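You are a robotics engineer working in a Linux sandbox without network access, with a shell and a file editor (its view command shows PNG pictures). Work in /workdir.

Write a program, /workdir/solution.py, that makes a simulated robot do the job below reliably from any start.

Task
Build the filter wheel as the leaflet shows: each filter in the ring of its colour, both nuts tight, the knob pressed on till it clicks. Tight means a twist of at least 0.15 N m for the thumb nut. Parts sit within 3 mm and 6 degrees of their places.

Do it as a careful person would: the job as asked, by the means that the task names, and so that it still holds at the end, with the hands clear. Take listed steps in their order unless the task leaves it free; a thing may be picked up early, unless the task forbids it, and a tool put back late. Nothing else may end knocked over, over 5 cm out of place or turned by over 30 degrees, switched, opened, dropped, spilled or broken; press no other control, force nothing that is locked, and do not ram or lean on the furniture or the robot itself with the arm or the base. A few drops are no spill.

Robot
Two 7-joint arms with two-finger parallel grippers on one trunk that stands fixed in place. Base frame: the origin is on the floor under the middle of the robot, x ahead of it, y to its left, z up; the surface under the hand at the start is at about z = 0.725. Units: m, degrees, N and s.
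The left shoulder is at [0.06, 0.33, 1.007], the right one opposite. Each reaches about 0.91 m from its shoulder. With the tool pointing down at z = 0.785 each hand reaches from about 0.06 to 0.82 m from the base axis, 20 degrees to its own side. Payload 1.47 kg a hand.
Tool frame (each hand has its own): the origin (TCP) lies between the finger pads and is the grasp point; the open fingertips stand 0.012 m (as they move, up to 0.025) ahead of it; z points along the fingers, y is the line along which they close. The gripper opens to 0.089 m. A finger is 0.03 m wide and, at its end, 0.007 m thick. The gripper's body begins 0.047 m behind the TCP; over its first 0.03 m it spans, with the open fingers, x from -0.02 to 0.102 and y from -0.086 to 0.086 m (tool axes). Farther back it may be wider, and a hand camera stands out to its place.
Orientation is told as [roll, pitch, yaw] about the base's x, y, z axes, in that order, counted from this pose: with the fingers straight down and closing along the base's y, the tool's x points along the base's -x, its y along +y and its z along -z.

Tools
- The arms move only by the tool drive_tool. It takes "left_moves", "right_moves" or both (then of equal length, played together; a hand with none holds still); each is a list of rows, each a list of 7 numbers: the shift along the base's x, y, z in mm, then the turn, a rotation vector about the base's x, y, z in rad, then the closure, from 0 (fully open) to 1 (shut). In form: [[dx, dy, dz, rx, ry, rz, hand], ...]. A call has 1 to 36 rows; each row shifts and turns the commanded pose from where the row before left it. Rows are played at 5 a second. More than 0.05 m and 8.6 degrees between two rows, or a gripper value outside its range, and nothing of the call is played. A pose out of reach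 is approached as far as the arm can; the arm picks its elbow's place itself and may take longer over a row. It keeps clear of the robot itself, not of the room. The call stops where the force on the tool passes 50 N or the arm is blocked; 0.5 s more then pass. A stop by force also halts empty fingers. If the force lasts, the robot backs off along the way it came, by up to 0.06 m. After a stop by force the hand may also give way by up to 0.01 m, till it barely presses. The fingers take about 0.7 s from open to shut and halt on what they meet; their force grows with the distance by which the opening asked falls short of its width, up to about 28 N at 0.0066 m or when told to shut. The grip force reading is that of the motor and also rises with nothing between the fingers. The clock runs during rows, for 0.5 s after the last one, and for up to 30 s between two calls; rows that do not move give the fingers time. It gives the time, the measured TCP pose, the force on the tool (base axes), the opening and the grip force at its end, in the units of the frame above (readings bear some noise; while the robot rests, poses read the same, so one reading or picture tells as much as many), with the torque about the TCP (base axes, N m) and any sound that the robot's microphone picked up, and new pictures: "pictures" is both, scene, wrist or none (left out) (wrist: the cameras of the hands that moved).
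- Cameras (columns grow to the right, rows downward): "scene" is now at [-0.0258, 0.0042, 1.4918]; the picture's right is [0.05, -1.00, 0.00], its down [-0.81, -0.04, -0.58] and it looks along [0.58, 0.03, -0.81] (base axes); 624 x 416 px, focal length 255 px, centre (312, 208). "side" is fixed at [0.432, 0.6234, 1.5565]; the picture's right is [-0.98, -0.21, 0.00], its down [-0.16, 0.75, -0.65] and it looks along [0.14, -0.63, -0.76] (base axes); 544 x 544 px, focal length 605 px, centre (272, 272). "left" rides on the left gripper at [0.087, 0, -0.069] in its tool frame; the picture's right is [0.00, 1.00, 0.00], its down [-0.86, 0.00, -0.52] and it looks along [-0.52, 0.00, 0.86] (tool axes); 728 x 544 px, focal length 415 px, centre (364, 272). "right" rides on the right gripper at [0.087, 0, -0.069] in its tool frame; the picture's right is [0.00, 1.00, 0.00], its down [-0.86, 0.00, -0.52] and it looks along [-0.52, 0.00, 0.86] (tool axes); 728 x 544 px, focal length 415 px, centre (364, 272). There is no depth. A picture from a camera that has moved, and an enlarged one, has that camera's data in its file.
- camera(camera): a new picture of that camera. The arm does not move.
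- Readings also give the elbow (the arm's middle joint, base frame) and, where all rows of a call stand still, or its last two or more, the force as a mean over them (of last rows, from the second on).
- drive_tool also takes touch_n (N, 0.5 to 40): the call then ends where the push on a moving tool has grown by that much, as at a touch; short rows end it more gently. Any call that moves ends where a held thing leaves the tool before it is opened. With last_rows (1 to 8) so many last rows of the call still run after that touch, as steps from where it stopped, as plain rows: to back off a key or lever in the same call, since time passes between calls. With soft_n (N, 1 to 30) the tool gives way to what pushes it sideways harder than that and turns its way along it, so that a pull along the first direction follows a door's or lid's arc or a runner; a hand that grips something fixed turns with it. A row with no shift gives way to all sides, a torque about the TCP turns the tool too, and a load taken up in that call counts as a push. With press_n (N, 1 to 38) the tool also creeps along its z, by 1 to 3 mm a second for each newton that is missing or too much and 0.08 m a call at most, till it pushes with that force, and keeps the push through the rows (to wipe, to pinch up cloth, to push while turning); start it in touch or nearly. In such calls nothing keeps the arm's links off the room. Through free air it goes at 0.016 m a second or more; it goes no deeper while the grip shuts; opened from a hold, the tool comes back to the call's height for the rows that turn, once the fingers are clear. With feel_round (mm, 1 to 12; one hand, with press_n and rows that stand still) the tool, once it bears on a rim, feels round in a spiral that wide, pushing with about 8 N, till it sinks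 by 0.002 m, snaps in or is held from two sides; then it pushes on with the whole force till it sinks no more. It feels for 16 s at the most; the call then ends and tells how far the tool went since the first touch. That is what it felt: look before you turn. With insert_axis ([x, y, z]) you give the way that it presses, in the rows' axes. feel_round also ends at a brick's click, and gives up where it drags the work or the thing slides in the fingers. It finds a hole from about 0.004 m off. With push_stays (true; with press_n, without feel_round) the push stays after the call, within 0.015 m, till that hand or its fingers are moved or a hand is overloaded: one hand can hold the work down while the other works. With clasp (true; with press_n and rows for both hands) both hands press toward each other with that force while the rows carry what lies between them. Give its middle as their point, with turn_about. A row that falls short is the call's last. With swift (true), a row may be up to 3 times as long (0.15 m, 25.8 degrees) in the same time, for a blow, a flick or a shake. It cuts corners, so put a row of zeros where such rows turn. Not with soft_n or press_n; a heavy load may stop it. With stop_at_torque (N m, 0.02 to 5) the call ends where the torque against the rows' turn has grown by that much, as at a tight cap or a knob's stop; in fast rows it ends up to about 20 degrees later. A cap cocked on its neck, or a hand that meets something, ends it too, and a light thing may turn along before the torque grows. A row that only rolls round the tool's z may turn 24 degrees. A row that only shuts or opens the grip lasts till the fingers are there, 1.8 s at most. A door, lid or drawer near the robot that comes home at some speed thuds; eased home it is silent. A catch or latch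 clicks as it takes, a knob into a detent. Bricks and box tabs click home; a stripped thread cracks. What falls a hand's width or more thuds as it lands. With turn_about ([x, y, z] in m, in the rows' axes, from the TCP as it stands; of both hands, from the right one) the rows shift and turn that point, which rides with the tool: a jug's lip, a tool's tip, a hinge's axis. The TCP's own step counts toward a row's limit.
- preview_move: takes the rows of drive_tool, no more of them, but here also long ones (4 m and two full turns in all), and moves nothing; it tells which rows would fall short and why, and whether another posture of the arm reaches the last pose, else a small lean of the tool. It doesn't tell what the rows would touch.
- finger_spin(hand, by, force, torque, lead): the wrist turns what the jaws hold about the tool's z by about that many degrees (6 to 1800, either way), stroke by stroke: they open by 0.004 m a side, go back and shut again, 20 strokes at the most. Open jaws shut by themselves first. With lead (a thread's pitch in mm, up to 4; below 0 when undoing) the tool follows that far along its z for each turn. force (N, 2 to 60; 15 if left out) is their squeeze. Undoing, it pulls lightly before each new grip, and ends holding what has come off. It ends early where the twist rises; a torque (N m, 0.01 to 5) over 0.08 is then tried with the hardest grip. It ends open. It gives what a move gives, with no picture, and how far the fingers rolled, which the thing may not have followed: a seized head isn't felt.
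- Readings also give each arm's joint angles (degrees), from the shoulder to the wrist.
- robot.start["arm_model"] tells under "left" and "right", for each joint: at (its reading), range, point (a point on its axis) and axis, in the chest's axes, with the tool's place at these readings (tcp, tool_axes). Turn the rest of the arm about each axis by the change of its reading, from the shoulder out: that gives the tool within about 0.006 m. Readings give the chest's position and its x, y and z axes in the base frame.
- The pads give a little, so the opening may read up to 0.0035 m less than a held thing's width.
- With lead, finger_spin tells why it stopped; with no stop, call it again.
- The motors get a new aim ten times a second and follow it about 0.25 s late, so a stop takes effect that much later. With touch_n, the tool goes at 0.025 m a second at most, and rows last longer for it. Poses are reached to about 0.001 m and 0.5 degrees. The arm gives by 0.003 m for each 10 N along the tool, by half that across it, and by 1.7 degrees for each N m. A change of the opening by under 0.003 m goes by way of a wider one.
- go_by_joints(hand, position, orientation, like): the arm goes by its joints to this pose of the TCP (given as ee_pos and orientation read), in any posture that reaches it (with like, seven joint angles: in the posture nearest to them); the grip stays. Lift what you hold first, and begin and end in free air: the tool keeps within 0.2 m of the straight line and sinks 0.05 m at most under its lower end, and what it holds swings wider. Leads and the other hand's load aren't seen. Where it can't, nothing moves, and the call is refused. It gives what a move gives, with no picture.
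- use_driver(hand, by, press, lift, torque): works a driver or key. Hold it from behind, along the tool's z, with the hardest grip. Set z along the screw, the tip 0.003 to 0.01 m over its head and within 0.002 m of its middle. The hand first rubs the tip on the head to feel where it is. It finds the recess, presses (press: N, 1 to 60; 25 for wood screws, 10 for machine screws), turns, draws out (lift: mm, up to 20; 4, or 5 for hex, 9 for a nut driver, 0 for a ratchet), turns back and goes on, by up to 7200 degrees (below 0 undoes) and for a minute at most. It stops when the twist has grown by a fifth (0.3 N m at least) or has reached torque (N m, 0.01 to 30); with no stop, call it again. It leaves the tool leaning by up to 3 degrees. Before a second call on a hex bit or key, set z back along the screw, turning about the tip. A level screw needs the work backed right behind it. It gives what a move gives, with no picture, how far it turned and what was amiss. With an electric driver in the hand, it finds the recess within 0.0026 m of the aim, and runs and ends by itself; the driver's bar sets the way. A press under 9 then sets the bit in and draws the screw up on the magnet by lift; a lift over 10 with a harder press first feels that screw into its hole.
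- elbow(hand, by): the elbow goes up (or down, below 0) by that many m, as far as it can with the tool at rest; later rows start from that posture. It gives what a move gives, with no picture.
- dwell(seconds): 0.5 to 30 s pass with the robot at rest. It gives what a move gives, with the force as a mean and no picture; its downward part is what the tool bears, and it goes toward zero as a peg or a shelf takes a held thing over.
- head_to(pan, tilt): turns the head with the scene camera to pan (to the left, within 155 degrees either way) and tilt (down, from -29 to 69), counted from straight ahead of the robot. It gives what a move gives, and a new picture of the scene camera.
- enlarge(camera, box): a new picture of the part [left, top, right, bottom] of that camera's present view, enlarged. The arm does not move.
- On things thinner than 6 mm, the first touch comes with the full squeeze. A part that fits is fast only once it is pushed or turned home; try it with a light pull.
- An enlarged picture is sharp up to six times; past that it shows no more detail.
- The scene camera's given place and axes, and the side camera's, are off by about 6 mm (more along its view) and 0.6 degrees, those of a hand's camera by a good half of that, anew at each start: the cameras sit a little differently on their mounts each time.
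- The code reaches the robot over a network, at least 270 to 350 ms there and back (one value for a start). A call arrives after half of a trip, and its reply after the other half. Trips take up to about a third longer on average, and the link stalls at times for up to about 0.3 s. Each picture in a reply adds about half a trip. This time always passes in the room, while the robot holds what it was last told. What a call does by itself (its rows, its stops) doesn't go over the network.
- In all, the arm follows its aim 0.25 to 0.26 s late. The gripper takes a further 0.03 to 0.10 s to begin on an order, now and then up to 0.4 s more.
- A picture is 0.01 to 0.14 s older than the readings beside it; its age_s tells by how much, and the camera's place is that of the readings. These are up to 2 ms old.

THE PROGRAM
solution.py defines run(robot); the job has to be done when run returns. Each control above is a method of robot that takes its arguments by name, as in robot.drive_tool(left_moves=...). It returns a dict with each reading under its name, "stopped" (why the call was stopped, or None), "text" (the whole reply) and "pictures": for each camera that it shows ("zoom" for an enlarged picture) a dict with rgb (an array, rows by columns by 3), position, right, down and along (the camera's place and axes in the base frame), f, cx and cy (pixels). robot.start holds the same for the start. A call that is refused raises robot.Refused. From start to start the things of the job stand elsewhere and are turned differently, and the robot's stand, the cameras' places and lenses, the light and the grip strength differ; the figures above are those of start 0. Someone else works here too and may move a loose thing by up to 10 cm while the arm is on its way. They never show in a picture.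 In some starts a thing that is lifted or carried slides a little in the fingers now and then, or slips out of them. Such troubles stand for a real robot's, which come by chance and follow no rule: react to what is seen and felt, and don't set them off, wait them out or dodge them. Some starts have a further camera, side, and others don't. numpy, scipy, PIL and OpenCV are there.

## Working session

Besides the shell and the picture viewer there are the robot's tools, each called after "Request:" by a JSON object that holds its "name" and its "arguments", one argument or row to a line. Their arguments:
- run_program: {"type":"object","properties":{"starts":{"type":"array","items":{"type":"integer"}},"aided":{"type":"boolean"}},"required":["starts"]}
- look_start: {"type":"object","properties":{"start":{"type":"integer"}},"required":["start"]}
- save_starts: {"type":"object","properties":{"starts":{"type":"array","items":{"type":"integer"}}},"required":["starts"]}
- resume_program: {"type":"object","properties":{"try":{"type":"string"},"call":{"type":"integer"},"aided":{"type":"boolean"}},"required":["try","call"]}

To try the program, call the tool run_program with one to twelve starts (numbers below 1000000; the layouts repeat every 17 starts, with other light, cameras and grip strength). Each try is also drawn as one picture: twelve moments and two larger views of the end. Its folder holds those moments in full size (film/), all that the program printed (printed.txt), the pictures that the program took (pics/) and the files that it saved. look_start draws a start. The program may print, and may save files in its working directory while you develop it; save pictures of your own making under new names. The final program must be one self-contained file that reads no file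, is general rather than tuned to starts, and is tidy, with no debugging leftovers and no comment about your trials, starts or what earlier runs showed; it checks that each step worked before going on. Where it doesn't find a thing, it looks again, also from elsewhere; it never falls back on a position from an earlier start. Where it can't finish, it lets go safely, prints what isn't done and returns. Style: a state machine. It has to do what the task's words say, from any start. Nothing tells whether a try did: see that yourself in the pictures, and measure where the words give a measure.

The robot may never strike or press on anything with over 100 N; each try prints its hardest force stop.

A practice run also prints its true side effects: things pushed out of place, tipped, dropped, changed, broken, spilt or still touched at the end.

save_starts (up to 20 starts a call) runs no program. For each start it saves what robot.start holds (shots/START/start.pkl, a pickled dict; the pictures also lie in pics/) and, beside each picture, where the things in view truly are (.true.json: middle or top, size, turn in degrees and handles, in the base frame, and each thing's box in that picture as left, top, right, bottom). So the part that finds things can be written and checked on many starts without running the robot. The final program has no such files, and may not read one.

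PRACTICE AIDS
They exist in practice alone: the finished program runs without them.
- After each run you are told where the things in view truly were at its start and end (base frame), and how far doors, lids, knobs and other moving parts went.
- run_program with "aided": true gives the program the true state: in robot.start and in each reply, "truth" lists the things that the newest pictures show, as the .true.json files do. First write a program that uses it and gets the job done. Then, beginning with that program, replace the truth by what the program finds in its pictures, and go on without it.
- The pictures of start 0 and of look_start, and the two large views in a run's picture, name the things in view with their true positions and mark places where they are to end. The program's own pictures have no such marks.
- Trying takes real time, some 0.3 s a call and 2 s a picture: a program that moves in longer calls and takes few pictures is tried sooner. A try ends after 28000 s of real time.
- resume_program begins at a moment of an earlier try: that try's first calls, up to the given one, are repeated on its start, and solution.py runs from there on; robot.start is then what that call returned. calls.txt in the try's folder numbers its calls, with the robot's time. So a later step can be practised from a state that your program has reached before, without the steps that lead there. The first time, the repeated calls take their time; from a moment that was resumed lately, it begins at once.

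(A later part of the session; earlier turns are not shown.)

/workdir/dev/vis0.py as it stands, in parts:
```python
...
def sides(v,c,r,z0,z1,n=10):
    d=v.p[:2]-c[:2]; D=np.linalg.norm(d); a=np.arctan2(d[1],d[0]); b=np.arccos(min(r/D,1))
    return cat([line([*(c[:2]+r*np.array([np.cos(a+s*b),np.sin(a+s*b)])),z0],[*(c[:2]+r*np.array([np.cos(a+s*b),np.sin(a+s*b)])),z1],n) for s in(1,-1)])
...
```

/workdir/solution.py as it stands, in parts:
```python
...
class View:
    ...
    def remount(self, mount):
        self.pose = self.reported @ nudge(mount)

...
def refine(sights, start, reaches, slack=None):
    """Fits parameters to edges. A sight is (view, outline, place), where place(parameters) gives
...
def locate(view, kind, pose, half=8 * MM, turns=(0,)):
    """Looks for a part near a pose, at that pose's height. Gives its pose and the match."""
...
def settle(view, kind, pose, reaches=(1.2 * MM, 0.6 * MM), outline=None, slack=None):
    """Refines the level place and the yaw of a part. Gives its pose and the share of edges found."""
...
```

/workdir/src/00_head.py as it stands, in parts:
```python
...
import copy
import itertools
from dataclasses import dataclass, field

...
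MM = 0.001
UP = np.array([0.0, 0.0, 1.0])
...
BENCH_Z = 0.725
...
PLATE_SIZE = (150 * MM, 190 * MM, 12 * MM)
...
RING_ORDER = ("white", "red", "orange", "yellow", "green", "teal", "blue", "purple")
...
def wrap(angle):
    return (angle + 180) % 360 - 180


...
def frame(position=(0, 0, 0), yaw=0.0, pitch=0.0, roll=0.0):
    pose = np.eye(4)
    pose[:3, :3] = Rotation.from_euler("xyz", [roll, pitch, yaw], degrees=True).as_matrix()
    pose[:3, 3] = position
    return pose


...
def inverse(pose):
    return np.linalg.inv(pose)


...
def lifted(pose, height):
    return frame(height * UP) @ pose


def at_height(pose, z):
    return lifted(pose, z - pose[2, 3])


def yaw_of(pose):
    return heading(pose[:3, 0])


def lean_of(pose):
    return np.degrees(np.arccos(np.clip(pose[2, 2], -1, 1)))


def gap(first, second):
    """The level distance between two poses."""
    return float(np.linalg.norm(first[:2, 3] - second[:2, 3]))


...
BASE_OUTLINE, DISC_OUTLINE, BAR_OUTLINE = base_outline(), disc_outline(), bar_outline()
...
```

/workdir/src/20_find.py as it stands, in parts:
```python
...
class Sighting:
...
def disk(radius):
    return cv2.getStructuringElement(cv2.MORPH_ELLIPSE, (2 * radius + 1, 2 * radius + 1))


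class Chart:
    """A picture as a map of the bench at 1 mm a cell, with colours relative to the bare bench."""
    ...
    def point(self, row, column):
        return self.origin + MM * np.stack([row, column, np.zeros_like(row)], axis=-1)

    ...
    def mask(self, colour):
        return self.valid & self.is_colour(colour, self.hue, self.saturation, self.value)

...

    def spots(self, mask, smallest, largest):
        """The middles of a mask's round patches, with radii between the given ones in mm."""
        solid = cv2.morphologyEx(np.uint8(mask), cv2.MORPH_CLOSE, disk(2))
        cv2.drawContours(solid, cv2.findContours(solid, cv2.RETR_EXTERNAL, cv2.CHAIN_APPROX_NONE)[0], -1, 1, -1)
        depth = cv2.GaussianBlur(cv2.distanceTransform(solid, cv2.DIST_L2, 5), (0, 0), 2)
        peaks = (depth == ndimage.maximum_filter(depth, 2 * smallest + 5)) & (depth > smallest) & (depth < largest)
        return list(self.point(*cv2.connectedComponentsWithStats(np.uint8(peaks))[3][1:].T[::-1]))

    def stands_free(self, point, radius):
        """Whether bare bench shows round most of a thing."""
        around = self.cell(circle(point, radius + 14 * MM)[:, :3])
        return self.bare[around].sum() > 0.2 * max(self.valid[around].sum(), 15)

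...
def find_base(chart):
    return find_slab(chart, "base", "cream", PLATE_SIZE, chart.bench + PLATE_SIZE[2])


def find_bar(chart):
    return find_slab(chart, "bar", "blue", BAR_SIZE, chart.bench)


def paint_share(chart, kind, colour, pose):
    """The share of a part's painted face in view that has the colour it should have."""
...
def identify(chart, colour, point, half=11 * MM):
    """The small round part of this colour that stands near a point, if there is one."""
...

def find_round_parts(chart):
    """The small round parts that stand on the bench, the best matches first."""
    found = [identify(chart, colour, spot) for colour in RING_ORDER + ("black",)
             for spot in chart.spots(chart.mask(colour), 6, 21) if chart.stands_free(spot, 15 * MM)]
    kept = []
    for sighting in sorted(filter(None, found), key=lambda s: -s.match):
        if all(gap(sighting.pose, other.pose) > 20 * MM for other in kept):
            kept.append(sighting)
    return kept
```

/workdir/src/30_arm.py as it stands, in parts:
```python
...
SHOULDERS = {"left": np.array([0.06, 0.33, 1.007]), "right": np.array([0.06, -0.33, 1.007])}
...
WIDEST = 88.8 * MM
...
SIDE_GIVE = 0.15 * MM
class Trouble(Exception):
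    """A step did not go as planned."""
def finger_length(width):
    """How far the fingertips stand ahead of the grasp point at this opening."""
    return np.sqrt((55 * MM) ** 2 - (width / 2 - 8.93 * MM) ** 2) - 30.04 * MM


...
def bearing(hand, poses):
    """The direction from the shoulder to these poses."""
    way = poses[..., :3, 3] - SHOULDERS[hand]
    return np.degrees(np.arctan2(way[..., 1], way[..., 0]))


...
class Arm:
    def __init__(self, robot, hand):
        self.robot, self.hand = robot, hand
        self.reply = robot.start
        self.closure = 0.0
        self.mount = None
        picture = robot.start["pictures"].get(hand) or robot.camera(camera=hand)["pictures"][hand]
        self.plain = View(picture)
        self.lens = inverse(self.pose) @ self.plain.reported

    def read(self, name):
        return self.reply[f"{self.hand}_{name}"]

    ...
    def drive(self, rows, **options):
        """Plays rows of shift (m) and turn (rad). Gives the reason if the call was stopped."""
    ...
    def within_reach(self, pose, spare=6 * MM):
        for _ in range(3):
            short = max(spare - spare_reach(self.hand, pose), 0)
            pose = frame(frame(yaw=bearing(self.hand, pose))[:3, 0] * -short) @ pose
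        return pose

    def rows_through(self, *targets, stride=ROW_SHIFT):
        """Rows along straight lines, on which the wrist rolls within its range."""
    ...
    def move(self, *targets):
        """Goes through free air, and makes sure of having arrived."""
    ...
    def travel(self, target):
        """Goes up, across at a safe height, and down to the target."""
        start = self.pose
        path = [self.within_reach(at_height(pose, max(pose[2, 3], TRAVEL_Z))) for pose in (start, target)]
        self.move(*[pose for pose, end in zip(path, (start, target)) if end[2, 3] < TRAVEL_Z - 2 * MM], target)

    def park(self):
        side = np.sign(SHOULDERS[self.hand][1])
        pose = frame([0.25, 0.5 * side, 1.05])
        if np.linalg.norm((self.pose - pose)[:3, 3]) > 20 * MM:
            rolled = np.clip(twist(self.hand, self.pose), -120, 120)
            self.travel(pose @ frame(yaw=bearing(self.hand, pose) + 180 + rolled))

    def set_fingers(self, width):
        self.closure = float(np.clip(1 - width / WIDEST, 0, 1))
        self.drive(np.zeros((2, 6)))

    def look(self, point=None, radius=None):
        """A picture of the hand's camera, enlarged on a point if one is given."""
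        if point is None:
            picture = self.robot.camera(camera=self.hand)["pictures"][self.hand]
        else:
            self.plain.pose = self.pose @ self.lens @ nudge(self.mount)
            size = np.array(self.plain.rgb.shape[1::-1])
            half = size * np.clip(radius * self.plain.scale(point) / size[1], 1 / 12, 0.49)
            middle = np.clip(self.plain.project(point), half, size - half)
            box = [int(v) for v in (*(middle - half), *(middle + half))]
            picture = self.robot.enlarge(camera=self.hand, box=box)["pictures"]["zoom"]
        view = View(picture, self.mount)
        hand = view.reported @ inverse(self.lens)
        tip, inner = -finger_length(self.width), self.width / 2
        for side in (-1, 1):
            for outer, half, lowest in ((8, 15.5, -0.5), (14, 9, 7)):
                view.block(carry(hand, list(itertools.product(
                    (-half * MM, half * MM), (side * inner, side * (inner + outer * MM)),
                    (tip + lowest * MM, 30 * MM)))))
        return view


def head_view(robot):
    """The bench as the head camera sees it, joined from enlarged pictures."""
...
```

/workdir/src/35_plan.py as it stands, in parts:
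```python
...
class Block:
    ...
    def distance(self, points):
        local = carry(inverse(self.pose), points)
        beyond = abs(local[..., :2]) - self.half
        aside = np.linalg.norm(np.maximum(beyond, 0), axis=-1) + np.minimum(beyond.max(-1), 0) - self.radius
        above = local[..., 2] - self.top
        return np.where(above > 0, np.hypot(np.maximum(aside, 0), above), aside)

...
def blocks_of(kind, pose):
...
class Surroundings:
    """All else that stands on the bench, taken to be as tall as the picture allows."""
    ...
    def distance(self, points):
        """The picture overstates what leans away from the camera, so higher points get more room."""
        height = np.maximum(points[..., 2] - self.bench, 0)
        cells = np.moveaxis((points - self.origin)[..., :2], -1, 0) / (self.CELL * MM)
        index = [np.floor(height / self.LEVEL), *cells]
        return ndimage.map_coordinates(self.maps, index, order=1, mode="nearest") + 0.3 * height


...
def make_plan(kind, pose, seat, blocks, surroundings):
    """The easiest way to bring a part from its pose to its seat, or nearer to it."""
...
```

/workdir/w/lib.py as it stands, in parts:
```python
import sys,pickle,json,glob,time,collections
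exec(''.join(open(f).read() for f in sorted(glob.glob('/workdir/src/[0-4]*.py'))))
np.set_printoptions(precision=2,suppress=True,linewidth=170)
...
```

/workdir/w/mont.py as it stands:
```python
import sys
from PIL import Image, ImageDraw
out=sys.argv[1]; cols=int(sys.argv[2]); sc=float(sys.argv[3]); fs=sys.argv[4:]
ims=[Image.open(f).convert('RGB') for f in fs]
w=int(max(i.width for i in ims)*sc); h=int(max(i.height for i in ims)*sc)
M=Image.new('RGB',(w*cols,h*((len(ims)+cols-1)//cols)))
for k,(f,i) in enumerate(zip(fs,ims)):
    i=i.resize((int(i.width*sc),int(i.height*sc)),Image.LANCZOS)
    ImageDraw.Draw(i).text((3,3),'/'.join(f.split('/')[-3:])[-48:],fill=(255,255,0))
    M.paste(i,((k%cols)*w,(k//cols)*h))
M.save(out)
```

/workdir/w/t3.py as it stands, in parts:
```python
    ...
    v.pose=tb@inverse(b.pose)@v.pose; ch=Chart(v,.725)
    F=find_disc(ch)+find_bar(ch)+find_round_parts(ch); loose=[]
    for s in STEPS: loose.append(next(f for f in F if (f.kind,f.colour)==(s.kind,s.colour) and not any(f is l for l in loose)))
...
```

View /workdir/w/m.png

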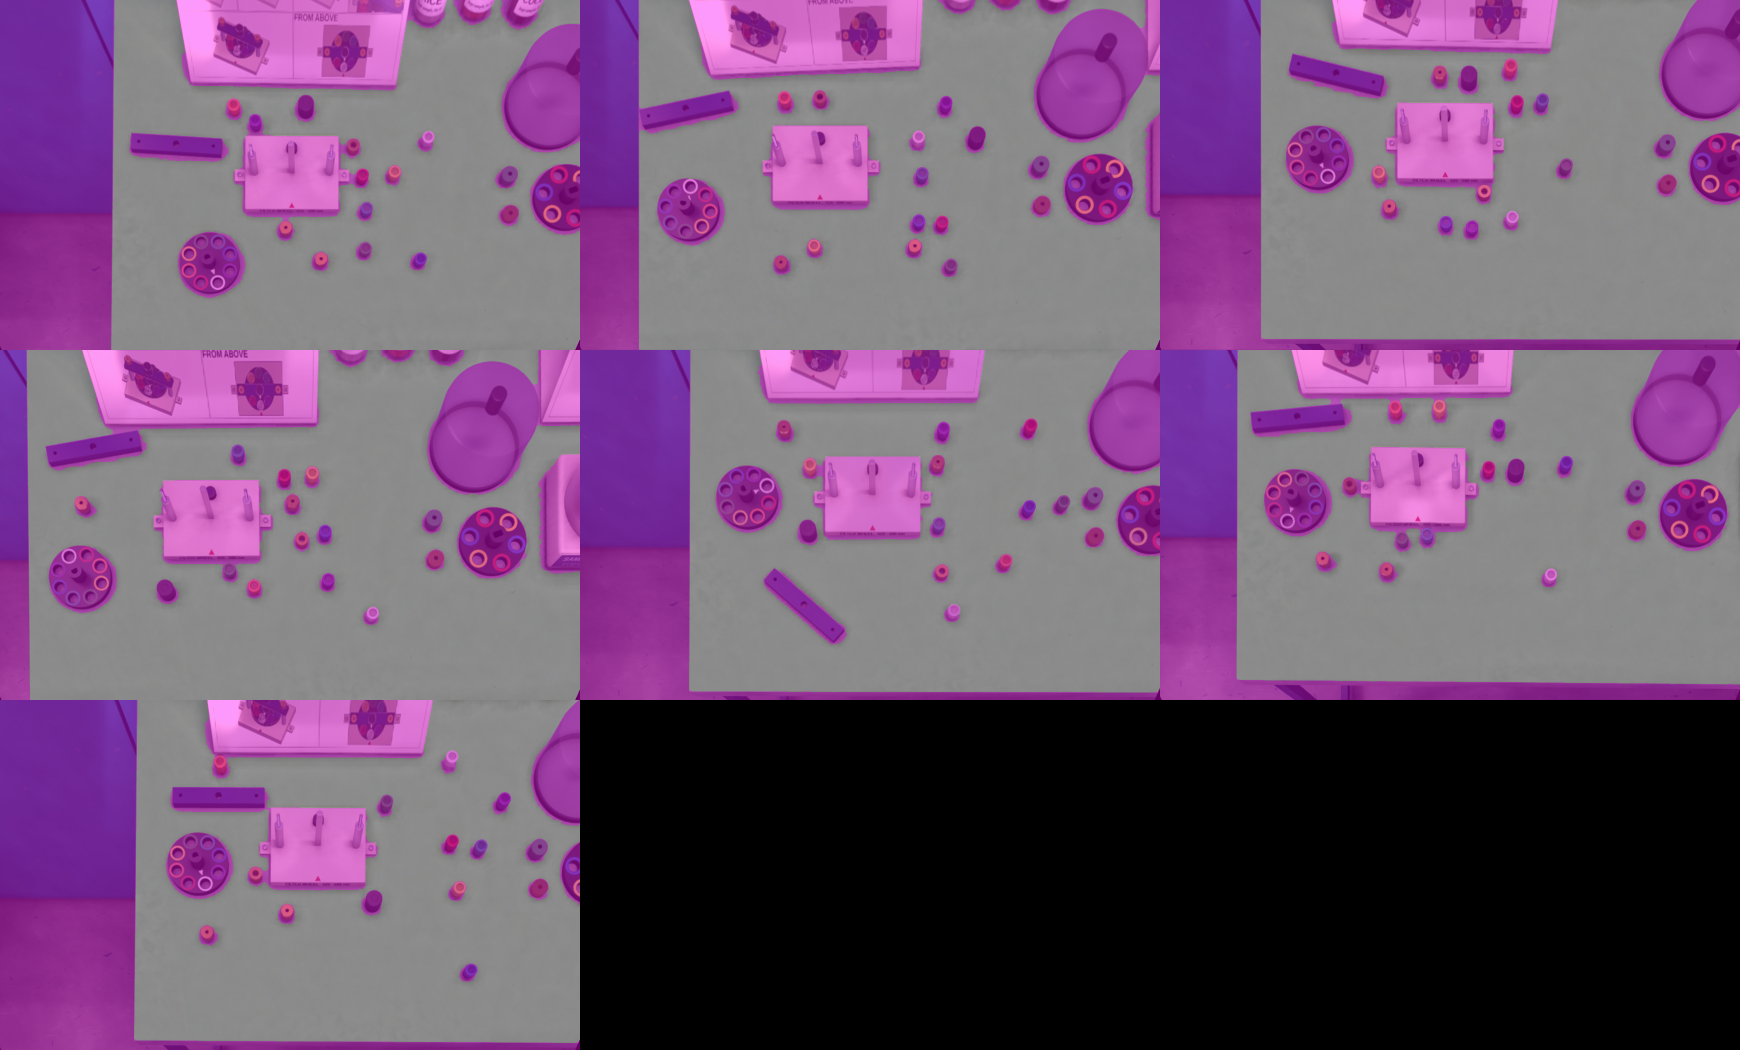

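```bash
cd /workdir; python3 - <<'E'
p='src/20_find.py'; s=open(p).read()
a=s.index('    def spots('); b=s.index('    def stands_free')
s=s[:a]+'''    def patches(self, colour):
        """Where the picture has this colour, with the holes filled."""
        solid = cv2.morphologyEx(np.uint8(self.mask(colour)), cv2.MORPH_CLOSE, disk(2))
        borders, _ = cv2.findContours(solid, cv2.RETR_EXTERNAL, cv2.CHAIN_APPROX_NONE)
        return cv2.drawContours(solid, borders, -1, 1, -1)

    def spots(self, mask, smallest, largest):
        """The middles of a mask's round patches, with radii between the given ones in mm."""
        depth = cv2.GaussianBlur(cv2.distanceTransform(np.uint8(mask), cv2.DIST_L2, 5), (0, 0), 2)
        peaks = (depth == ndimage.maximum_filter(depth, 2 * smallest + 5)) & (depth > smallest) & (depth < largest)
        return list(self.point(*cv2.connectedComponentsWithStats(np.uint8(peaks))[3][1:].T[::-1]))

'''+s[b:]
a=s.index('def find_round_parts(')
s=s[:a]+'''def find_round_parts(chart, blocks):
    """The small round parts that stand on the bench beside these blocks, the best matches first."""
    found = [identify(chart, colour, spot) for colour in RING_ORDER + ("black",)
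             for spot in chart.spots(chart.patches(colour), 6, 21) if chart.stands_free(spot, 15 * MM)]
    kept = []
    for sighting in sorted(filter(None, found), key=lambda s: -s.match):
        if (all(gap(sighting.pose, other.pose) > 20 * MM for other in kept)
                and all(block.distance(sighting.pose[:3, 3]) > 3 * MM for block in blocks)):
            kept.append(sighting)
    return kept


def recognise(view, bench, expected):
    """The part that stands where one of this colour is expected, if there is one."""
    x, y = expected.pose[:2, 3]
    half = 0.12 if expected.kind in ("disc", "bar") else 0.06
    chart = Chart(view, bench, (x - half, x + half, y - half, y + half))
    if expected.kind not in ("disc", "bar"):
        return identify(chart, expected.colour, (x, y))
    pose, match = locate(view, expected.kind, at_height(expected.pose, bench), 11 * MM, np.arange(-3, 3.1, 1))
    if match < 0.25 or paint_share(chart, expected.kind, expected.colour, pose) < 0.5:
        return None
    return Sighting(expected.kind, expected.colour, settle(view, expected.kind, pose)[0], match)


def pinpoint(view, kind, pose, half=6 * MM, turns=(0,)):
    """Locates a part near a pose as finely as the picture allows. Gives its pose and the match."""
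    pose, match = locate(view, kind, pose, half, turns)
    if kind in ("disc", "bar"):
        return settle(view, kind, pose)[0], match
    pose, _ = locate(view, kind, pose, 0.9 * MM, step=0.15 * MM)
    return settle(view, kind, pose, (0.3 * MM,))[0], match


def calibrate(views, base):
    """Fits a hand camera's mount and the base's pose to pictures from several sides.
    Gives both, and the share of the base's edges that were found."""
    middle = np.median([locate(view, "base", base, 24 * MM, step=1.5 * MM)[0][:3, 3] for view in views], axis=0)

    def place(values, view=None):
        if view:
            view.remount(values[:6])
        return frame(middle + values[6:9], yaw_of(base) + np.degrees(values[9]))

    sights = [(view, BASE_OUTLINE, functools.partial(place, view=view)) for view in views]
    slack = np.array([4 * MM] * 3 + [0.01] * 3 + [10 * MM, 10 * MM, 1 * MM, 0.03])
    values, share = refine(sights, np.zeros(10), np.array([10, 6, 4, 3, 2, 1.5, 1, 0.7, 0.7]) * MM, slack)
    return values[:6], place(values), share


'''
open(p,'w').write(s)
p='src/00_head.py'; s=open(p).read()
s=s.replace("import itertools\n","import enum\nimport functools\nimport itertools\n").replace("from dataclasses import dataclass, field","from dataclasses import dataclass, replace")
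open(p,'w').write(s)
p='src/30_arm.py'; s=open(p).read()
s=s.replace("        self.mount = None\n","        self.mount, self.base = np.zeros(6), None\n")
s=s.replace('''    def park(self):''','''    def lower(self, z, *waypoints, push=4):
        """Goes down to a height, or till the tool bears on something. Gives how far it fell short."""
        for _ in range(4):
            top = waypoints[-1] if waypoints else frame(SIDE_GIVE * self.force * (1 - UP)) @ self.pose
            rows = self.rows_through(*waypoints, at_height(top, z), stride=5 * MM)
            before = self.pose[2, 3]
            if not self.drive(rows, touch_n=push) or min(before - self.pose[2, 3], self.pose[2, 3] - z) < 0.8 * MM:
                break
            waypoints = ()
        return self.pose[2, 3] - z

    def rise(self, height):
        self.move(self.within_reach(lifted(self.pose, height), 3 * MM))

    def park(self):''')
s=s.replace('''    def set_fingers(self, width):
        self.closure = float(np.clip(1 - width / WIDEST, 0, 1))
        self.drive(np.zeros((2, 6)))
''','''    def set_fingers(self, width, wait=True):
        self.closure = float(np.clip(1 - width / WIDEST, 0, 1))
        if wait:
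            self.drive(np.zeros((2, 6)))

    def seen_pose(self, view):
        """The hand's pose as it follows from the place of its camera."""
        return view.reported @ inverse(self.lens)
''')
s=s.replace("hand = view.reported @ inverse(self.lens)","hand = self.seen_pose(view)")
s=s.replace('''        tip, inner = -finger_length(self.width), self.width / 2
''','''        tip, inner = -finger_length(self.width), self.width / 2 + 0.5 * MM
''')
open(p,'w').write(s)
E
cat > src/40_job.py <<'E'
# ------------------------------------------------------------------------------------ the job

State = enum.Enum("State", "CALIBRATE SURVEY PLAN APPROACH GRIP STAGE INSERT TIGHTEN PRESS "
                           "RELEASE VERIFY SQUARE RECOVER LEAVE DONE")

# Wrist roll, tilt, and offset from the base in mm.
CALIBRATION_VIEWS = ((-125, 0, -60, 50), (-90, 0, 20, -50), (-10, 25, -40, -50),
                     (10, 25, 0, 50), (90, 0, 20, 50), (125, 0, -60, -50))
NUT_TORQUE, NUT_PITCH = 0.25, 1.0
MOST_TROUBLES = 5


def note(*a): print(*[np.round(x, 2).tolist() if isinstance(x, (float, np.ndarray)) else x for x in a])  # DEV


class Job:
    def __init__(self, robot):
        self.robot = robot
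        self.arms = {hand: Arm(robot, hand) for hand in SHOULDERS}
        self.base = self.head_error = self.surroundings = None
        self.loose = []
        self.done = 0
        self.troubles = 0
        self.disc_yaw = 0.0
        self.part = self.route = self.arm = self.hold = None

    def run(self):
        state = State.CALIBRATE
        while state is not State.DONE:
            try:
                state = getattr(self, state.name.lower())()
            except (Trouble, self.robot.Refused) as trouble:
                print(f"{state.name.lower()}: {trouble}")
                self.troubles += 1
                if state is State.LEAVE:
                    break
                state = State.RECOVER if self.troubles <= MOST_TROUBLES else State.LEAVE
        left = ", ".join(step.name for step in STEPS[self.done:])
        print(f"Not done: {left}." if left else "The filter wheel is built.")

    # What is known of the bench

    @property
    def step(self):
        return STEPS[self.done]

    @property
    def bench(self):
        return self.base[2, 3] - PLATE_SIZE[2]

    def seat_of(self, step, base):
        rides = step.kind == "filter"
        return base @ frame(yaw=self.disc_yaw * rides) @ step.seat

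    def built(self):
        return blocks_of("base", self.base) + [
            block for step in STEPS[:self.done] for block in blocks_of(step.kind, self.seat_of(step, self.base))]

    def obstacles(self):
        return self.built() + [block for other in self.loose if other is not self.part
                               for block in blocks_of(other.kind, other.pose)]

    def take_arm(self, hand):
        for other in self.arms.values():
            if other.hand != hand:
                other.park()
        self.arm = self.arms.get(hand)

    # The states

    def calibrate(self):
        self.take_arm(None)
        found = find_base(Chart(head_view(self.robot), BENCH_Z))
        if not found:
            raise Trouble("the base is not in sight")
        rough = found[0].pose
        for hand, arm in self.arms.items():
            self.take_arm(hand)
            arm.set_fingers(WIDEST, wait=False)
            views = []
            for rolled, tilt, *offset in CALIBRATION_VIEWS:
                place = rough[:3, 3] + np.array([*offset, 128]) * MM
                arm.move(arm.within_reach(frame(place, bearing(hand, rough) + 180 + rolled, tilt), 15 * MM))
                views.append(arm.look())
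            arm.mount, arm.base, share = calibrate(views, rough)
            note(hand, arm.mount[:3] / MM, np.degrees(arm.mount[3:]), arm.base[:3, 3] / MM, yaw_of(arm.base), share)  # DEV
            if share < 0.45:
                raise Trouble(f"the {hand} camera does not make out the base")
        left, right = (arm.base for arm in self.arms.values())
        self.base = frame((left + right)[:3, 3] / 2, yaw_of(left + right))
        self.head_error = rough @ inverse(self.base)
        return State.SURVEY

    def survey(self):
        self.take_arm(None)
        view = head_view(self.robot)
        view.pose = inverse(self.head_error) @ view.pose
        chart = Chart(view, self.bench)
        wanted = [(step.kind, step.colour) for step in STEPS[self.done:]]
        found = (find_disc(chart) if ("disc", "black") in wanted else []) + find_bar(chart)
        large = [block for sighting in found for block in blocks_of(sighting.kind, sighting.pose)]
        self.loose, self.part = [], None
        for sighting in found + find_round_parts(chart, self.built() + large):
            if (sighting.kind, sighting.colour) in wanted:
                wanted.remove((sighting.kind, sighting.colour))
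                self.loose.append(sighting)
        note("survey: missing", wanted, "least", min(s.match for s in self.loose) if self.loose else 0)  # DEV
        self.surroundings = Surroundings(chart, self.obstacles())
        return State.PLAN

    def plan(self):
        if self.done == len(STEPS):
            return State.LEAVE
        step, options = self.step, []
        for self.part in self.loose:
            if (self.part.kind, self.part.colour) == (step.kind, step.colour):
                options.append((make_plan(step.kind, self.part.pose, self.seat_of(step, self.base),
                                          self.obstacles(), self.surroundings), self.part))
        if not options:
            raise Trouble(f"the {step.name} is not in sight")
        self.route, self.part = min(options, key=lambda option: option[0].cost)
        note("==", step.name, self.route.hand, self.route.cost, "tilt", lean_of(self.route.grip), "staged" * (self.route.spot is not None), self.arms[self.route.hand].reply["time"])  # DEV
        return State.APPROACH

    def approach(self):
        self.take_arm(self.route.hand)
        arm, part, handling = self.arm, self.part, HANDLING[self.step.kind]
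        arm.set_fingers(handling.width + PICK_GAP, wait=False)
        arm.travel(lifted(part.pose @ self.route.grip, 42 * MM - handling.tip))
        seen = recognise(arm.look(), arm.base[2, 3] - PLATE_SIZE[2], part)
        if seen is None or seen.kind != part.kind:
            raise Trouble(f"the {self.step.name} is not where it was")
        note(" seen", (seen.pose - part.pose)[:2, 3] / MM, seen.match, end=0) if 0 else note(" seen", (seen.pose - part.pose)[:2, 3] / MM, seen.match)  # DEV
        part.pose = at_height(seen.pose, self.bench)
        return State.GRIP

    def grip(self):
        arm, part, handling = self.arm, self.part, HANDLING[self.step.kind]
        target = part.pose @ self.route.grip
        if arm.lower(target[2, 3], at_height(target, arm.pose[2, 3] - 10 * MM), push=5) > 2 * MM:
            raise Trouble(f"the fingers met something at the {self.step.name}")
        arm.set_fingers(0)
        if abs(arm.width - handling.width) > 5 * MM:
            raise Trouble(f"the fingers did not get the {self.step.name}")
        view = self.look_at_held(part.pose)
        pose, match = pinpoint(view, part.kind, at_height(part.pose, arm.base[2, 3] - PLATE_SIZE[2]),
                               turns=(-2, -1, 0, 1, 2) if part.kind in ("disc", "bar") else (0,))
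        self.hold = inverse(arm.seen_pose(view)) @ pose
        note(" grip", arm.width / MM, (self.hold - inverse(self.route.grip))[:3, 3] / MM, match)  # DEV
        if match < 0.2:
            raise Trouble(f"the {self.step.name} does not show between the fingers")
        return State.INSERT if self.route.spot is None else State.STAGE

    def look_at_held(self, pose):
        if self.step.kind in ("disc", "bar"):
            return self.arm.look()
        return self.arm.look(pose[:3, 3] + 5 * MM * UP, 36 * MM)

    def check_held(self):
        if self.arm.width < HANDLING[self.step.kind].width - 6 * MM:
            raise Trouble(f"the {self.step.name} slipped out of the fingers")

    def stage(self):
        arm = self.arm
        spot = self.route.spot @ frame(yaw=self.route.turn)
        target = spot @ inverse(self.hold)
        arm.travel(lifted(target, 12 * MM))
        self.check_held()
        arm.lower(target[2, 3] - 2 * MM)
        self.part.pose = at_height(arm.pose @ self.hold, self.bench)
        self.let_go()
        return State.PLAN

    def let_go(self):
        self.arm.set_fingers(HANDLING[self.step.kind].width + SEAT_GAP)
        self.hold = None
        self.arm.rise(32 * MM)

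    def find_seat(self, view):
        """The seat as this hand sees it. A filter's seat goes with the disc, which can turn."""
        seat = self.step.seat @ frame(yaw=self.route.turn)
        if self.step.kind != "filter":
            return self.arm.base @ seat
        return self.find_disc(view) @ inverse(DISC_SEAT) @ seat

    def find_disc(self, view):
        expected = self.arm.base @ frame(yaw=self.disc_yaw) @ DISC_SEAT
        pose, match = locate(view, "disc", expected, 0.5 * MM, np.arange(-12, 12.1, 0.5))
        pose, share = settle(view, "disc", pose, (0.8 * MM, 0.4 * MM), slack=(0.5 * MM, 0.5 * MM, 0.1))
        self.disc_yaw = wrap(yaw_of(pose) - yaw_of(self.arm.base))
        note("  disc", (pose - expected)[:2, 3] / MM, self.disc_yaw, match, share)  # DEV
        return pose

    def insert(self):
        arm, step, handling = self.arm, self.step, HANDLING[self.step.kind]
        seat = self.seat_of(step, arm.base) @ frame(yaw=self.route.turn)
        hover = lifted(seat, handling.mouth + 4 * MM)
        arm.travel(hover @ inverse(self.hold))
        for attempt in range(5):
            self.check_held()
            view = self.look_at_held(hover)
            expected = arm.seen_pose(view) @ self.hold
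            held, match = pinpoint(view, step.kind, expected)
            seat = self.find_seat(view)
            floor = arm.pose[2, 3] - (held - seat)[2, 3]
            aligned = at_height(seat, held[2, 3]) @ inverse(held) @ arm.pose
            short = arm.lower(floor - 1 * MM, aligned) - 1 * MM
            note(" insert", attempt, "slid", (inverse(expected) @ held)[:3, 3] / MM, match, "off", (held - seat)[:3, 3] / MM, "short", short / MM, arm.force)  # DEV
            if short > handling.mouth - 3 * MM and attempt >= 2:
                arm.drive(np.zeros((3, 6)), press_n=10, feel_round=3)
                short = arm.lower(floor - 1 * MM) - 1 * MM
                note(" felt", short / MM)  # DEV
            if step.kind in ("nut", "knob") and short < handling.mouth - 3 * MM:
                self.floor = floor
                return State.TIGHTEN if step.kind == "nut" else State.PRESS
            if short < 2.5 * MM:
                return State.RELEASE
            arm.rise(handling.mouth + 3 * MM - short)
        raise Trouble(f"the {step.name} does not go into its seat")

    def tighten(self):
        arm = self.arm
        for _ in range(6):
            arm.reply = self.robot.finger_spin(hand=arm.hand, by=1800, lead=NUT_PITCH, torque=NUT_TORQUE)
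            note(" spin", (arm.pose[2, 3] - self.floor) / MM, arm.reply["stopped"], arm.reply["text"][-200:])  # DEV
            if "torque" in (arm.reply["stopped"] or ""):
                return State.RELEASE
        raise Trouble(f"the {self.step.name} does not get tight")

    def press(self):
        arm = self.arm
        for push in (15, 25, 35):
            stopped = arm.drive([[0, 0, -1 * MM, 0, 0, 0]] * int((arm.pose[2, 3] - self.floor) / MM + 12), touch_n=push)
            note(" press", push, (arm.pose[2, 3] - self.floor) / MM, arm.force, stopped, {k: v for k, v in arm.reply.items() if not k.startswith(("left", "right", "chest", "head", "text", "stopped"))})  # DEV
        return State.RELEASE

    def release(self):
        self.let_go()
        self.loose = [other for other in self.loose if other is not self.part]
        return State.VERIFY

    def verify(self):
        arm, step = self.arm, self.step
        view = arm.look()
        seat = self.find_seat(view)
        pose, match = pinpoint(view, step.kind, seat, turns=np.arange(-8, 8.1, 1) if step.kind == "disc" else (0,))
        note(" verify", (pose - seat)[:2, 3] / MM, wrap(yaw_of(pose) - yaw_of(seat)), match)  # DEV
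        if match < 0.25 or gap(pose, seat) > 2 * MM:
            note(f"the {step.name} does not sit in its place")  # DEV
        self.done += 1
        self.troubles = 0
        return State.PLAN

    def recover(self):
        arm = self.arm
        if arm:
            arm.set_fingers(arm.width + 8 * MM)
            self.hold = None
        return State.SURVEY if self.base is not None else State.CALIBRATE

    def leave(self):
        self.take_arm(None)
        return State.DONE


def run(robot):
    Job(robot).run()
E
cat > build.sh <<'E'
#!/bin/bash
# ./build.sh [final]
cd /workdir
if [ "$1" = final ]; then cat src/[0-4]*.py | grep -v '# DEV$' | cat -s > /tmp/s.py; python3 - <<'P'
import re
s=''.join(l for f in sorted(__import__('glob').glob('/workdir/src/[0-4]*.py')) for l in open(f) if not l.rstrip().endswith('# DEV'))
open('/workdir/solution.py','w').write(re.sub(r'\n{4,}','\n\n\n',s))
P
else cat src/[0-4]*.py > solution.py; fi
python3 -c "import solution" && wc -l solution.py
E
chmod +x build.sh; ./build.sh; sed -i 's/find_round_parts(ch)/find_round_parts(ch,[])/' w/t2.py w/t3.py
```

```text
1306 solution.py
```

Request:
{"name": "run_program", "arguments": {
  "starts": [0]
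}}

```text
start 0: the program ran to its end; ended at 823 s after 276 calls; force stops 0; side effects: none; picture: runs/015_start0/film.png
truly, at the start (base frame, m): spacer bush middle [0.641, -0.104, 0.731], turned -22.0 degrees; filter disc middle [0.403, 0.187, 0.738], turned -68.0 degrees; purple filter middle [0.686, 0.095, 0.734], turned 12.0 degrees; blue filter middle [0.407, -0.24, 0.734], turned -103.0 degrees; teal filter middle [0.509, -0.131, 0.734], turned -119.0 degrees; green filter middle [0.428, -0.129, 0.734], turned 56.0 degrees; yellow filter middle [0.583, -0.187, 0.734], turned -14.0 degrees; orange filter middle [0.717, 0.138, 0.734], turned -175.0 degrees; red filter middle [0.576, -0.123, 0.734], turned 174.0 degrees; white filter middle [0.653, -0.255, 0.734], turned 13.0 degrees; bridge bar middle [0.644, 0.256, 0.73], turned -93.0 degrees; thumb nut middle [0.407, -0.04, 0.733], turned 84.0 degrees; thumb nut middle [0.47, 0.032, 0.733], turned 134.0 degrees; wheel knob middle [0.72, -0.008, 0.735], turned -97.0 degrees; clamp washer middle [0.505, -0.425, 0.729], turned -90.0 degrees; rotor thumb nut middle [0.58, -0.42, 0.733], turned 90.0 degrees
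truly, at the end (base frame, m): spacer bush middle [0.585, 0.02, 0.743], turned -18.0 degrees; filter disc middle [0.585, 0.02, 0.762], turned -90.0 degrees; purple filter middle [0.553, -0.012, 0.759], turned -5.0 degrees; blue filter middle [0.584, -0.025, 0.759], turned -29.0 degrees; teal filter middle [0.616, -0.012, 0.759], turned -100.0 degrees; green filter middle [0.63, 0.02, 0.759], turned 105.0 degrees; yellow filter middle [0.617, 0.051, 0.759], turned -78.0 degrees; orange filter middle [0.585, 0.066, 0.759], turned -124.0 degrees; red filter middle [0.553, 0.052, 0.759], turned -135.0 degrees; white filter middle [0.539, 0.02, 0.759], turned 138.0 degrees; bridge bar middle [0.586, 0.02, 0.784], turned -90.0 degrees; thumb nut middle [0.585, 0.096, 0.797], turned 72.0 degrees; thumb nut middle [0.585, -0.056, 0.797], turned 136.0 degrees; wheel knob middle [0.585, 0.02, 0.801], turned -65.0 degrees; clamp washer middle [0.505, -0.425, 0.729], turned -90.0 degrees; rotor middle [0.54, -0.54, 0.738], turned -70.0 degrees
 0.6113666 off [-1.52, 2.21, 16.02] short 6.22 [-0.1, 0.1, -0.2]
 spin 2.92 None elbow: [-0.0144, -0.1694, 1.2464]
chest position: [-0.0, -0.0001, 1.0069]
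chest axes: [[1.0, 0.0, 0.0], [0.0, 1.0, 0.0], [0.0, 0.0, 1.0]]
head pan, tilt: [-0.1, 52.0]
fingers rolled: 1080.0
strokes: 7
 spin 0.62 None elbow: [-0.0144, -0.1694, 1.2464]
chest position: [-0.0, -0.0001, 1.0069]
chest axes: [[1.0, 0.0, 0.0], [0.0, 1.0, 0.0], [0.0, 0.0, 1.0]]
head pan, tilt: [-0.1, 52.0]
fingers rolled: 1080.0
strokes: 7
 spin 0.82 the twist at the wrist rose to the torque asked for .0001, 1.0069]
chest axes: [[1.0, 0.0, 0.0], [0.0, 1.0, 0.0], [0.0, 0.0, 1.0]]
head pan, tilt: [-0.1, 52.0]
fingers rolled: 52.0
strokes: 2
stopped: the twist at the wrist rose to the torque asked for
 verify [-0.49, 0.27] 0.0 0.72939354
== right thumb nut right 0.11 tilt 0.0  386.7
 seen [-1.52, 0.97] 0.8062199
 grip 26.0 [1.29, -0.98, -0.44] 0.6932626
 insert 0 slid [0.68, 0.05, -0.0] 0.7308935 off [0.67, 1.23, 14.13] short 5.23 [1.2, 2.2, 0.9]
 spin 1.63 None _elbow: [0.2298, -0.2146, 1.2256]
chest position: [-0.0, -0.0001, 1.0069]
chest axes: [[1.0, 0.0, 0.0], [0.0, 1.0, 0.0], [0.0, 0.0, 1.0]]
head pan, tilt: [-0.1, 52.0]
fingers rolled: 1060.0
strokes: 7
 spin 0.03 None ht_elbow: [0.2152, -0.194, 1.2195]
chest position: [-0.0, -0.0001, 1.0069]
chest axes: [[1.0, 0.0, 0.0], [0.0, 1.0, 0.0], [0.0, 0.0, 1.0]]
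head pan, tilt: [-0.1, 52.0]
fingers rolled: 930.0
strokes: 6
 spin 0.13 the twist at the wrist rose to the torque asked for 0001, 1.0069]
chest axes: [[1.0, 0.0, 0.0], [0.0, 1.0, 0.0], [0.0, 0.0, 1.0]]
head pan, tilt: [-0.1, 52.0]
fingers rolled: 208.0
strokes: 4
stopped: the twist at the wrist rose to the torque asked for
 verify [0.08, -0.04] -0.0 0.6863327
== knob right 3.59 tilt 15.0 staged 764.6
 seen [6.05, 1.66] 0.61644
 grip 31.2 [-0.03, -0.86, -0.03] 0.58769894
== knob right 0.1 tilt 0.0  785.2
 seen [1.05, -1.58] 0.7622301
 grip 31.7 [1.08, -0.99, -0.76] 0.66704774
 insert 0 slid [-0.07, -0.1, -0.0] 0.4196014 off [1.62, 0.89, 19.08] short 1.68 [0.6, 0.7, 0.3]
 press 15 1.68 [-0.4, -0.3, 1.5] stopped in row 10 (right hand): the force on the tool changed by as much as was asked; the commanded pose now lies on the row's line, as far along as the tool got {'time': 805.3, 'pictures': {}}
 press 25 -0.12 [-8.1, -6.9, 19.8] None {'time': 808.7, 'pictures': {}}
 press 35 -5.92 [-12.7, -8.1, 26.5] None {'time': 811.7, 'pictures': {}}
 verify [0.51, -1.11] 0.0 0.6143329
The filter wheel is built.
```

```bash
cd /workdir; wc -l src/*; grep -v '^chest\|^head pan\|^fingers rolled\|^strokes' runs/015_start0/printed.txt | cut -c1-170 | head -85; ls runs/015_start0 runs/015_start0/film | head -30
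```

```text
  214 src/00_head.py
  196 src/10_view.py
  228 src/20_find.py
  201 src/30_arm.py
  200 src/35_plan.py
  267 src/40_job.py
 1306 total
left [-2.39, 2.03, -4.05] [-0.11, 0.15, 0.33] [584.26, 20.46, 737.24] -0.08 0.69
right [2.13, 4.4, -3.28] [-0.15, 0.36, 0.29] [585.07, 19.67, 736.27] 0.04 0.73
survey: missing [] least 0.46518207
== spacer bush right 0.43 tilt 0.0  75.7
 seen [3.49, -0.69] 0.77900535
 grip 24.0 [-1.04, -0.86, -0.04] 0.61785185
 insert 0 slid [-0.04, 0.02, -0.0] 0.5854262 off [1.88, 0.13, 71.09] short 0.89 [2.5, 0.0, 0.8]
 verify [-0.46, 0.01] -0.0 0.64438957
== filter disc right 0.04 tilt 0.0  109.9
 seen [-2.72, 2.81] 0.69905376
 grip 27.5 [-0.31, -0.82, -0.86] 0.6456604
 insert 0 slid [0.01, -0.01, -0.0] 0.6387654 off [2.71, -1.55, 57.65] short -0.35 [0.0, 1.8, -0.4]
 verify [0.47, -0.42] -0.24 0.6859635
== blue filter right 0.38 tilt 0.0  131.9
 seen [-2.23, -3.5] 0.7626302
 grip 24.1 [-0.42, -0.88, -2.38] 0.6483907
  disc [0.68, -0.63] -0.22 0.2271727 0.73
 insert 0 slid [-0.11, -0.04, 0.0] 0.547874 off [0.5, 1.9, 9.64] short -0.46 [0.2, 0.6, 1.5]
  disc [0.45, 0.11] 0.87 0.7121086 0.73
 verify [0.2, -0.3] 0.0 0.57226455
== green filter left 0.35 tilt 0.0  46.8
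 seen [-3.09, -0.52] 0.7582289
 grip 23.5 [-1.8, 0.12, -1.06] 0.6297973
  disc [0.33, -0.01] 0.91 0.22601219 0.69
 insert 0 slid [-0.29, 0.46, -0.0] 0.6224646 off [-2.34, -0.95, 8.94] short 2.64 [-0.7, -0.3, -0.3]
  disc [-0.03, 0.06] 0.76 0.21064895 0.72
 insert 1 slid [-0.4, 0.48, -0.0] 0.5956609 off [0.08, 0.47, 10.12] short -0.18 [-0.3, 0.6, -0.2]
  disc [0.2, 0.17] 0.79 0.44182545 0.83
 verify [0.36, 0.23] 0.0 0.6518273
== teal filter right 1.1 tilt 0.0  161.1
 seen [-0.59, -1.48] 0.7431419
 grip 23.4 [0.58, -0.9, -0.83] 0.62881124
  disc [0.84, 0.39] 0.71 0.096546516 0.49
 insert 0 slid [-0.01, -0.01, 0.0] 0.6265529 off [0.87, -0.49, 11.27] short -1.13 [-0.5, 0.3, -0.1]
  disc [0.07, 0.34] 0.37 0.6461336 0.66
 verify [-0.5, -0.32] 0.0 0.60899645
== purple filter left 1.23 tilt 6.0  195.6
 seen [1.4, 3.03] 0.6882181
 grip 23.8 [2.54, 0.17, 0.72] 0.6173465
  disc [0.13, 0.13] 0.43 0.14382799 0.65
 insert 0 slid [-0.06, -0.02, -0.0] 0.6383411 off [-0.88, 0.93, 13.39] short -0.21 [-0.6, 0.3, 3.0]
  disc [0.29, -0.07] 1.82 0.69482386 0.8
 verify [-0.44, -0.15] -0.0 0.66596746
== orange filter left 0.72 tilt 0.0  242.2
 seen [3.41, 4.17] 0.7181741
 grip 23.5 [-0.41, 0.02, 0.17] 0.6179037
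  disc [0.16, 0.68] 1.78 0.22260773 0.51
 insert 0 slid [-0.01, -0.0, 0.0] 0.56920576 off [-1.28, -0.59, 9.17] short -0.43 [-0.7, 0.1, 1.4]
  disc [0.15, 0.39] 0.5 0.7172804 0.77
 verify [0.02, 0.95] 0.0 0.67195517
== white filter right 0.71 tilt 0.0  221.9
 seen [3.68, -3.55] 0.6277491
 grip 24.0 [1.85, -0.94, -2.07] 0.5776231
  disc [-0.1, 0.11] 0.55 0.16738245 0.59
 insert 0 slid [0.02, 0.01, 0.0] 0.6181989 off [1.41, -0.38, 10.3] short -0.6 [0.5, -0.6, 0.7]
  disc [-0.25, 0.04] -0.82 0.56602937 0.65
 verify [-0.12, -0.13] 0.0 0.61199963
== red filter right 1.11 tilt 0.0  292.4
 seen [0.92, -1.61] 0.74619985
grip: the fingers met something at the red filter
survey: missing [] least 0.4634984
== red filter right 1.11 tilt 0.0  310.7
approach: the red filter is not where it was
survey: missing [] least 0.46999028
== red filter right 1.09 tilt 0.0  332.3
 seen [-0.26, -1.88] 0.7397419
 grip 24.1 [0.89, -0.96, -1.57] 0.67104524
  disc [-0.04, 0.16] -0.87 0.10851281 0.49
 insert 0 slid [0.64, -0.07, -0.0] 0.5967523 off [1.9, -0.45, 10.17] short 0.37 [1.1, -0.5, 0.6]
  disc [-0.18, 0.23] -0.93 0.5416376 0.65
 verify [-0.06, 0.16] -0.0 0.6625474
== yellow filter right 1.16 tilt 0.0  360.5
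 seen [1.46, -2.59] 0.75310993
 grip 23.6 [-0.27, -0.82, -2.53] 0.7005899
  disc [0.26, 0.21] -0.86 0.09938969 0.43
 insert 0 slid [-0.64, -0.14, -0.0] 0.6811445 off [-0.55, -0.15, 9.9] short 0.1 [-0.9, 0.7, -0.9]
  disc [0.11, -0.23] -0.12 0.4613428 0.63
 verify [-0.04, -0.19] 0.0 0.66650474
== bridge bar left 0.15 tilt 0.0  270.2
 seen [1.76, 5.46] 0.50170267
 grip 32.0 [0.16, 0.07, -0.86] 0.66203797
 insert 0 slid [0.01, 0.01, -0.0] 0.66223186 off [0.85, 0.41, 28.42] short -0.38 [-1.2, -0.3, 0.2]
 verify [1.13, 0.28] -0.06 0.5521816
== left thumb nut left 0.11 tilt 0.0  409.0
 seen [-3.38, 0.52] 0.73356825
runs/015_start0:
calls.txt
film
film.png
pics
printed.txt
solution.py

runs/015_start0/film:
00_0s.png
01_29s.png
02_60s.png
03_97s.png
04_124s.png
05_160s.png
06_206s.png
07_263s.png
08_332s.png
09_413s.png
10_670s.png
11_823s.png
```

View /workdir/runs/015_start0/film.png

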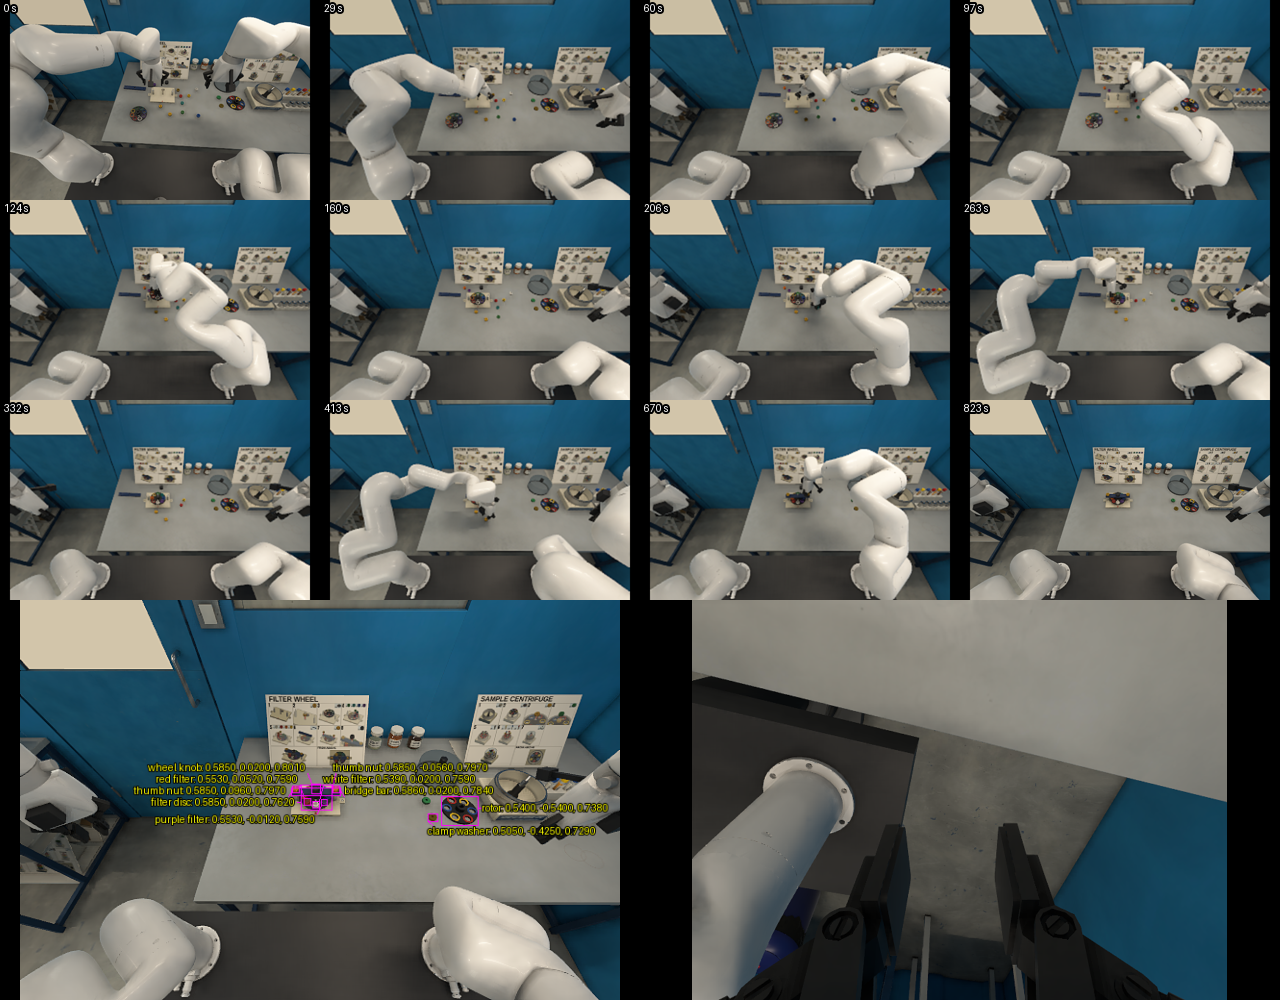

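```bash
cd /workdir/runs/015_start0; grep -n -i 'click\|sound' calls.txt | head; awk '{print}' calls.txt | cut -c1-200 | sed -n '1,3p;168,186p;262,276p'; ls pics | grep png | tr '\n' ' ' | cut -c1-1500
```

```text
1 4.4 s drive_tool
2 8.2 s drive_tool
3 9.6 s head_to
168 325.8 s camera
169 327.5 s drive_tool
170 332.3 s drive_tool
171 333.6 s head_to
172 334.2 s enlarge
173 334.7 s enlarge
174 335.3 s enlarge
175 335.8 s enlarge
176 336.3 s enlarge
177 336.8 s enlarge
178 346.4 s drive_tool
179 346.8 s camera
180 349.5 s drive_tool
181 351.1 s drive_tool
182 351.5 s enlarge
183 355.4 s drive_tool
184 355.7 s enlarge
185 357.8 s drive_tool
186 359.3 s drive_tool
262 792.9 s drive_tool
263 793.3 s enlarge
264 796.9 s drive_tool
265 797.9 s drive_tool
266 798.3 s enlarge
267 801.1 s drive_tool
268 802.5 s drive_tool
269 805.3 s drive_tool
270 808.7 s drive_tool
271 811.7 s drive_tool
272 814.3 s drive_tool
273 815.5 s drive_tool
274 816.7 s drive_tool
275 817.0 s camera
276 822.9 s drive_tool
000_left.png 000_right.png 000_scene.png 000_side.png 004_scene.png 005_zoom.png 006_zoom.png 007_zoom.png 008_zoom.png 009_zoom.png 010_zoom.png 014_left.png 016_left.png 019_left.png 022_left.png 025_left.png 027_left.png 034_right.png 036_right.png 039_right.png 041_right.png 044_right.png 046_right.png 049_scene.png 050_zoom.png 051_zoom.png 052_zoom.png 053_zoom.png 054_zoom.png 055_zoom.png 059_right.png 063_zoom.png 067_zoom.png 072_right.png 074_right.png 078_right.png 082_right.png 087_right.png 090_right.png 094_zoom.png 096_zoom.png 101_right.png 106_left.png 110_zoom.png 112_zoom.png 117_zoom.png 121_left.png 126_right.png 130_zoom.png 132_zoom.png 136_right.png 142_left.png 146_zoom.png 148_zoom.png 152_left.png 155_left.png 158_zoom.png 160_zoom.png 165_left.png 170_right.png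 174_zoom.png 176_zoom.png 180_right.png 184_right.png 189_scene.png 190_zoom.png 191_zoom.png 192_zoom.png 193_zoom.png 194_zoom.png 195_zoom.png 197_right.png 201_scene.png 202_zoom.png 203_zoom.png 204_zoom.png 205_zoom.png 206_zoom.png 207_zoom.png 209_right.png 212_zoom.png 215_zoom.png 219_right.png 221_right.png 224_zoom.png 227_zoom.png 231_right.png 236_left.png 239_left.png 243_left.png 247_left.png 250_left.png 253_zoom.png 256_zoom.png 266_left.png 271_right.png 274_zoom.png 276_zoom.png 286_right.png 290_right.png 293_zoom.png 300_right.png 303_zoom.png 306_zoom.png 316_right.png 
```

```bash
cd /workdir/runs/015_start0/pics; python3 /workdir/w/mont.py /workdir/w/m.png 3 0.75 184_right.png 197_right.png 209_right.png 303_zoom.png 306_zoom.png 316_right.png
```

```text
(no output)
```

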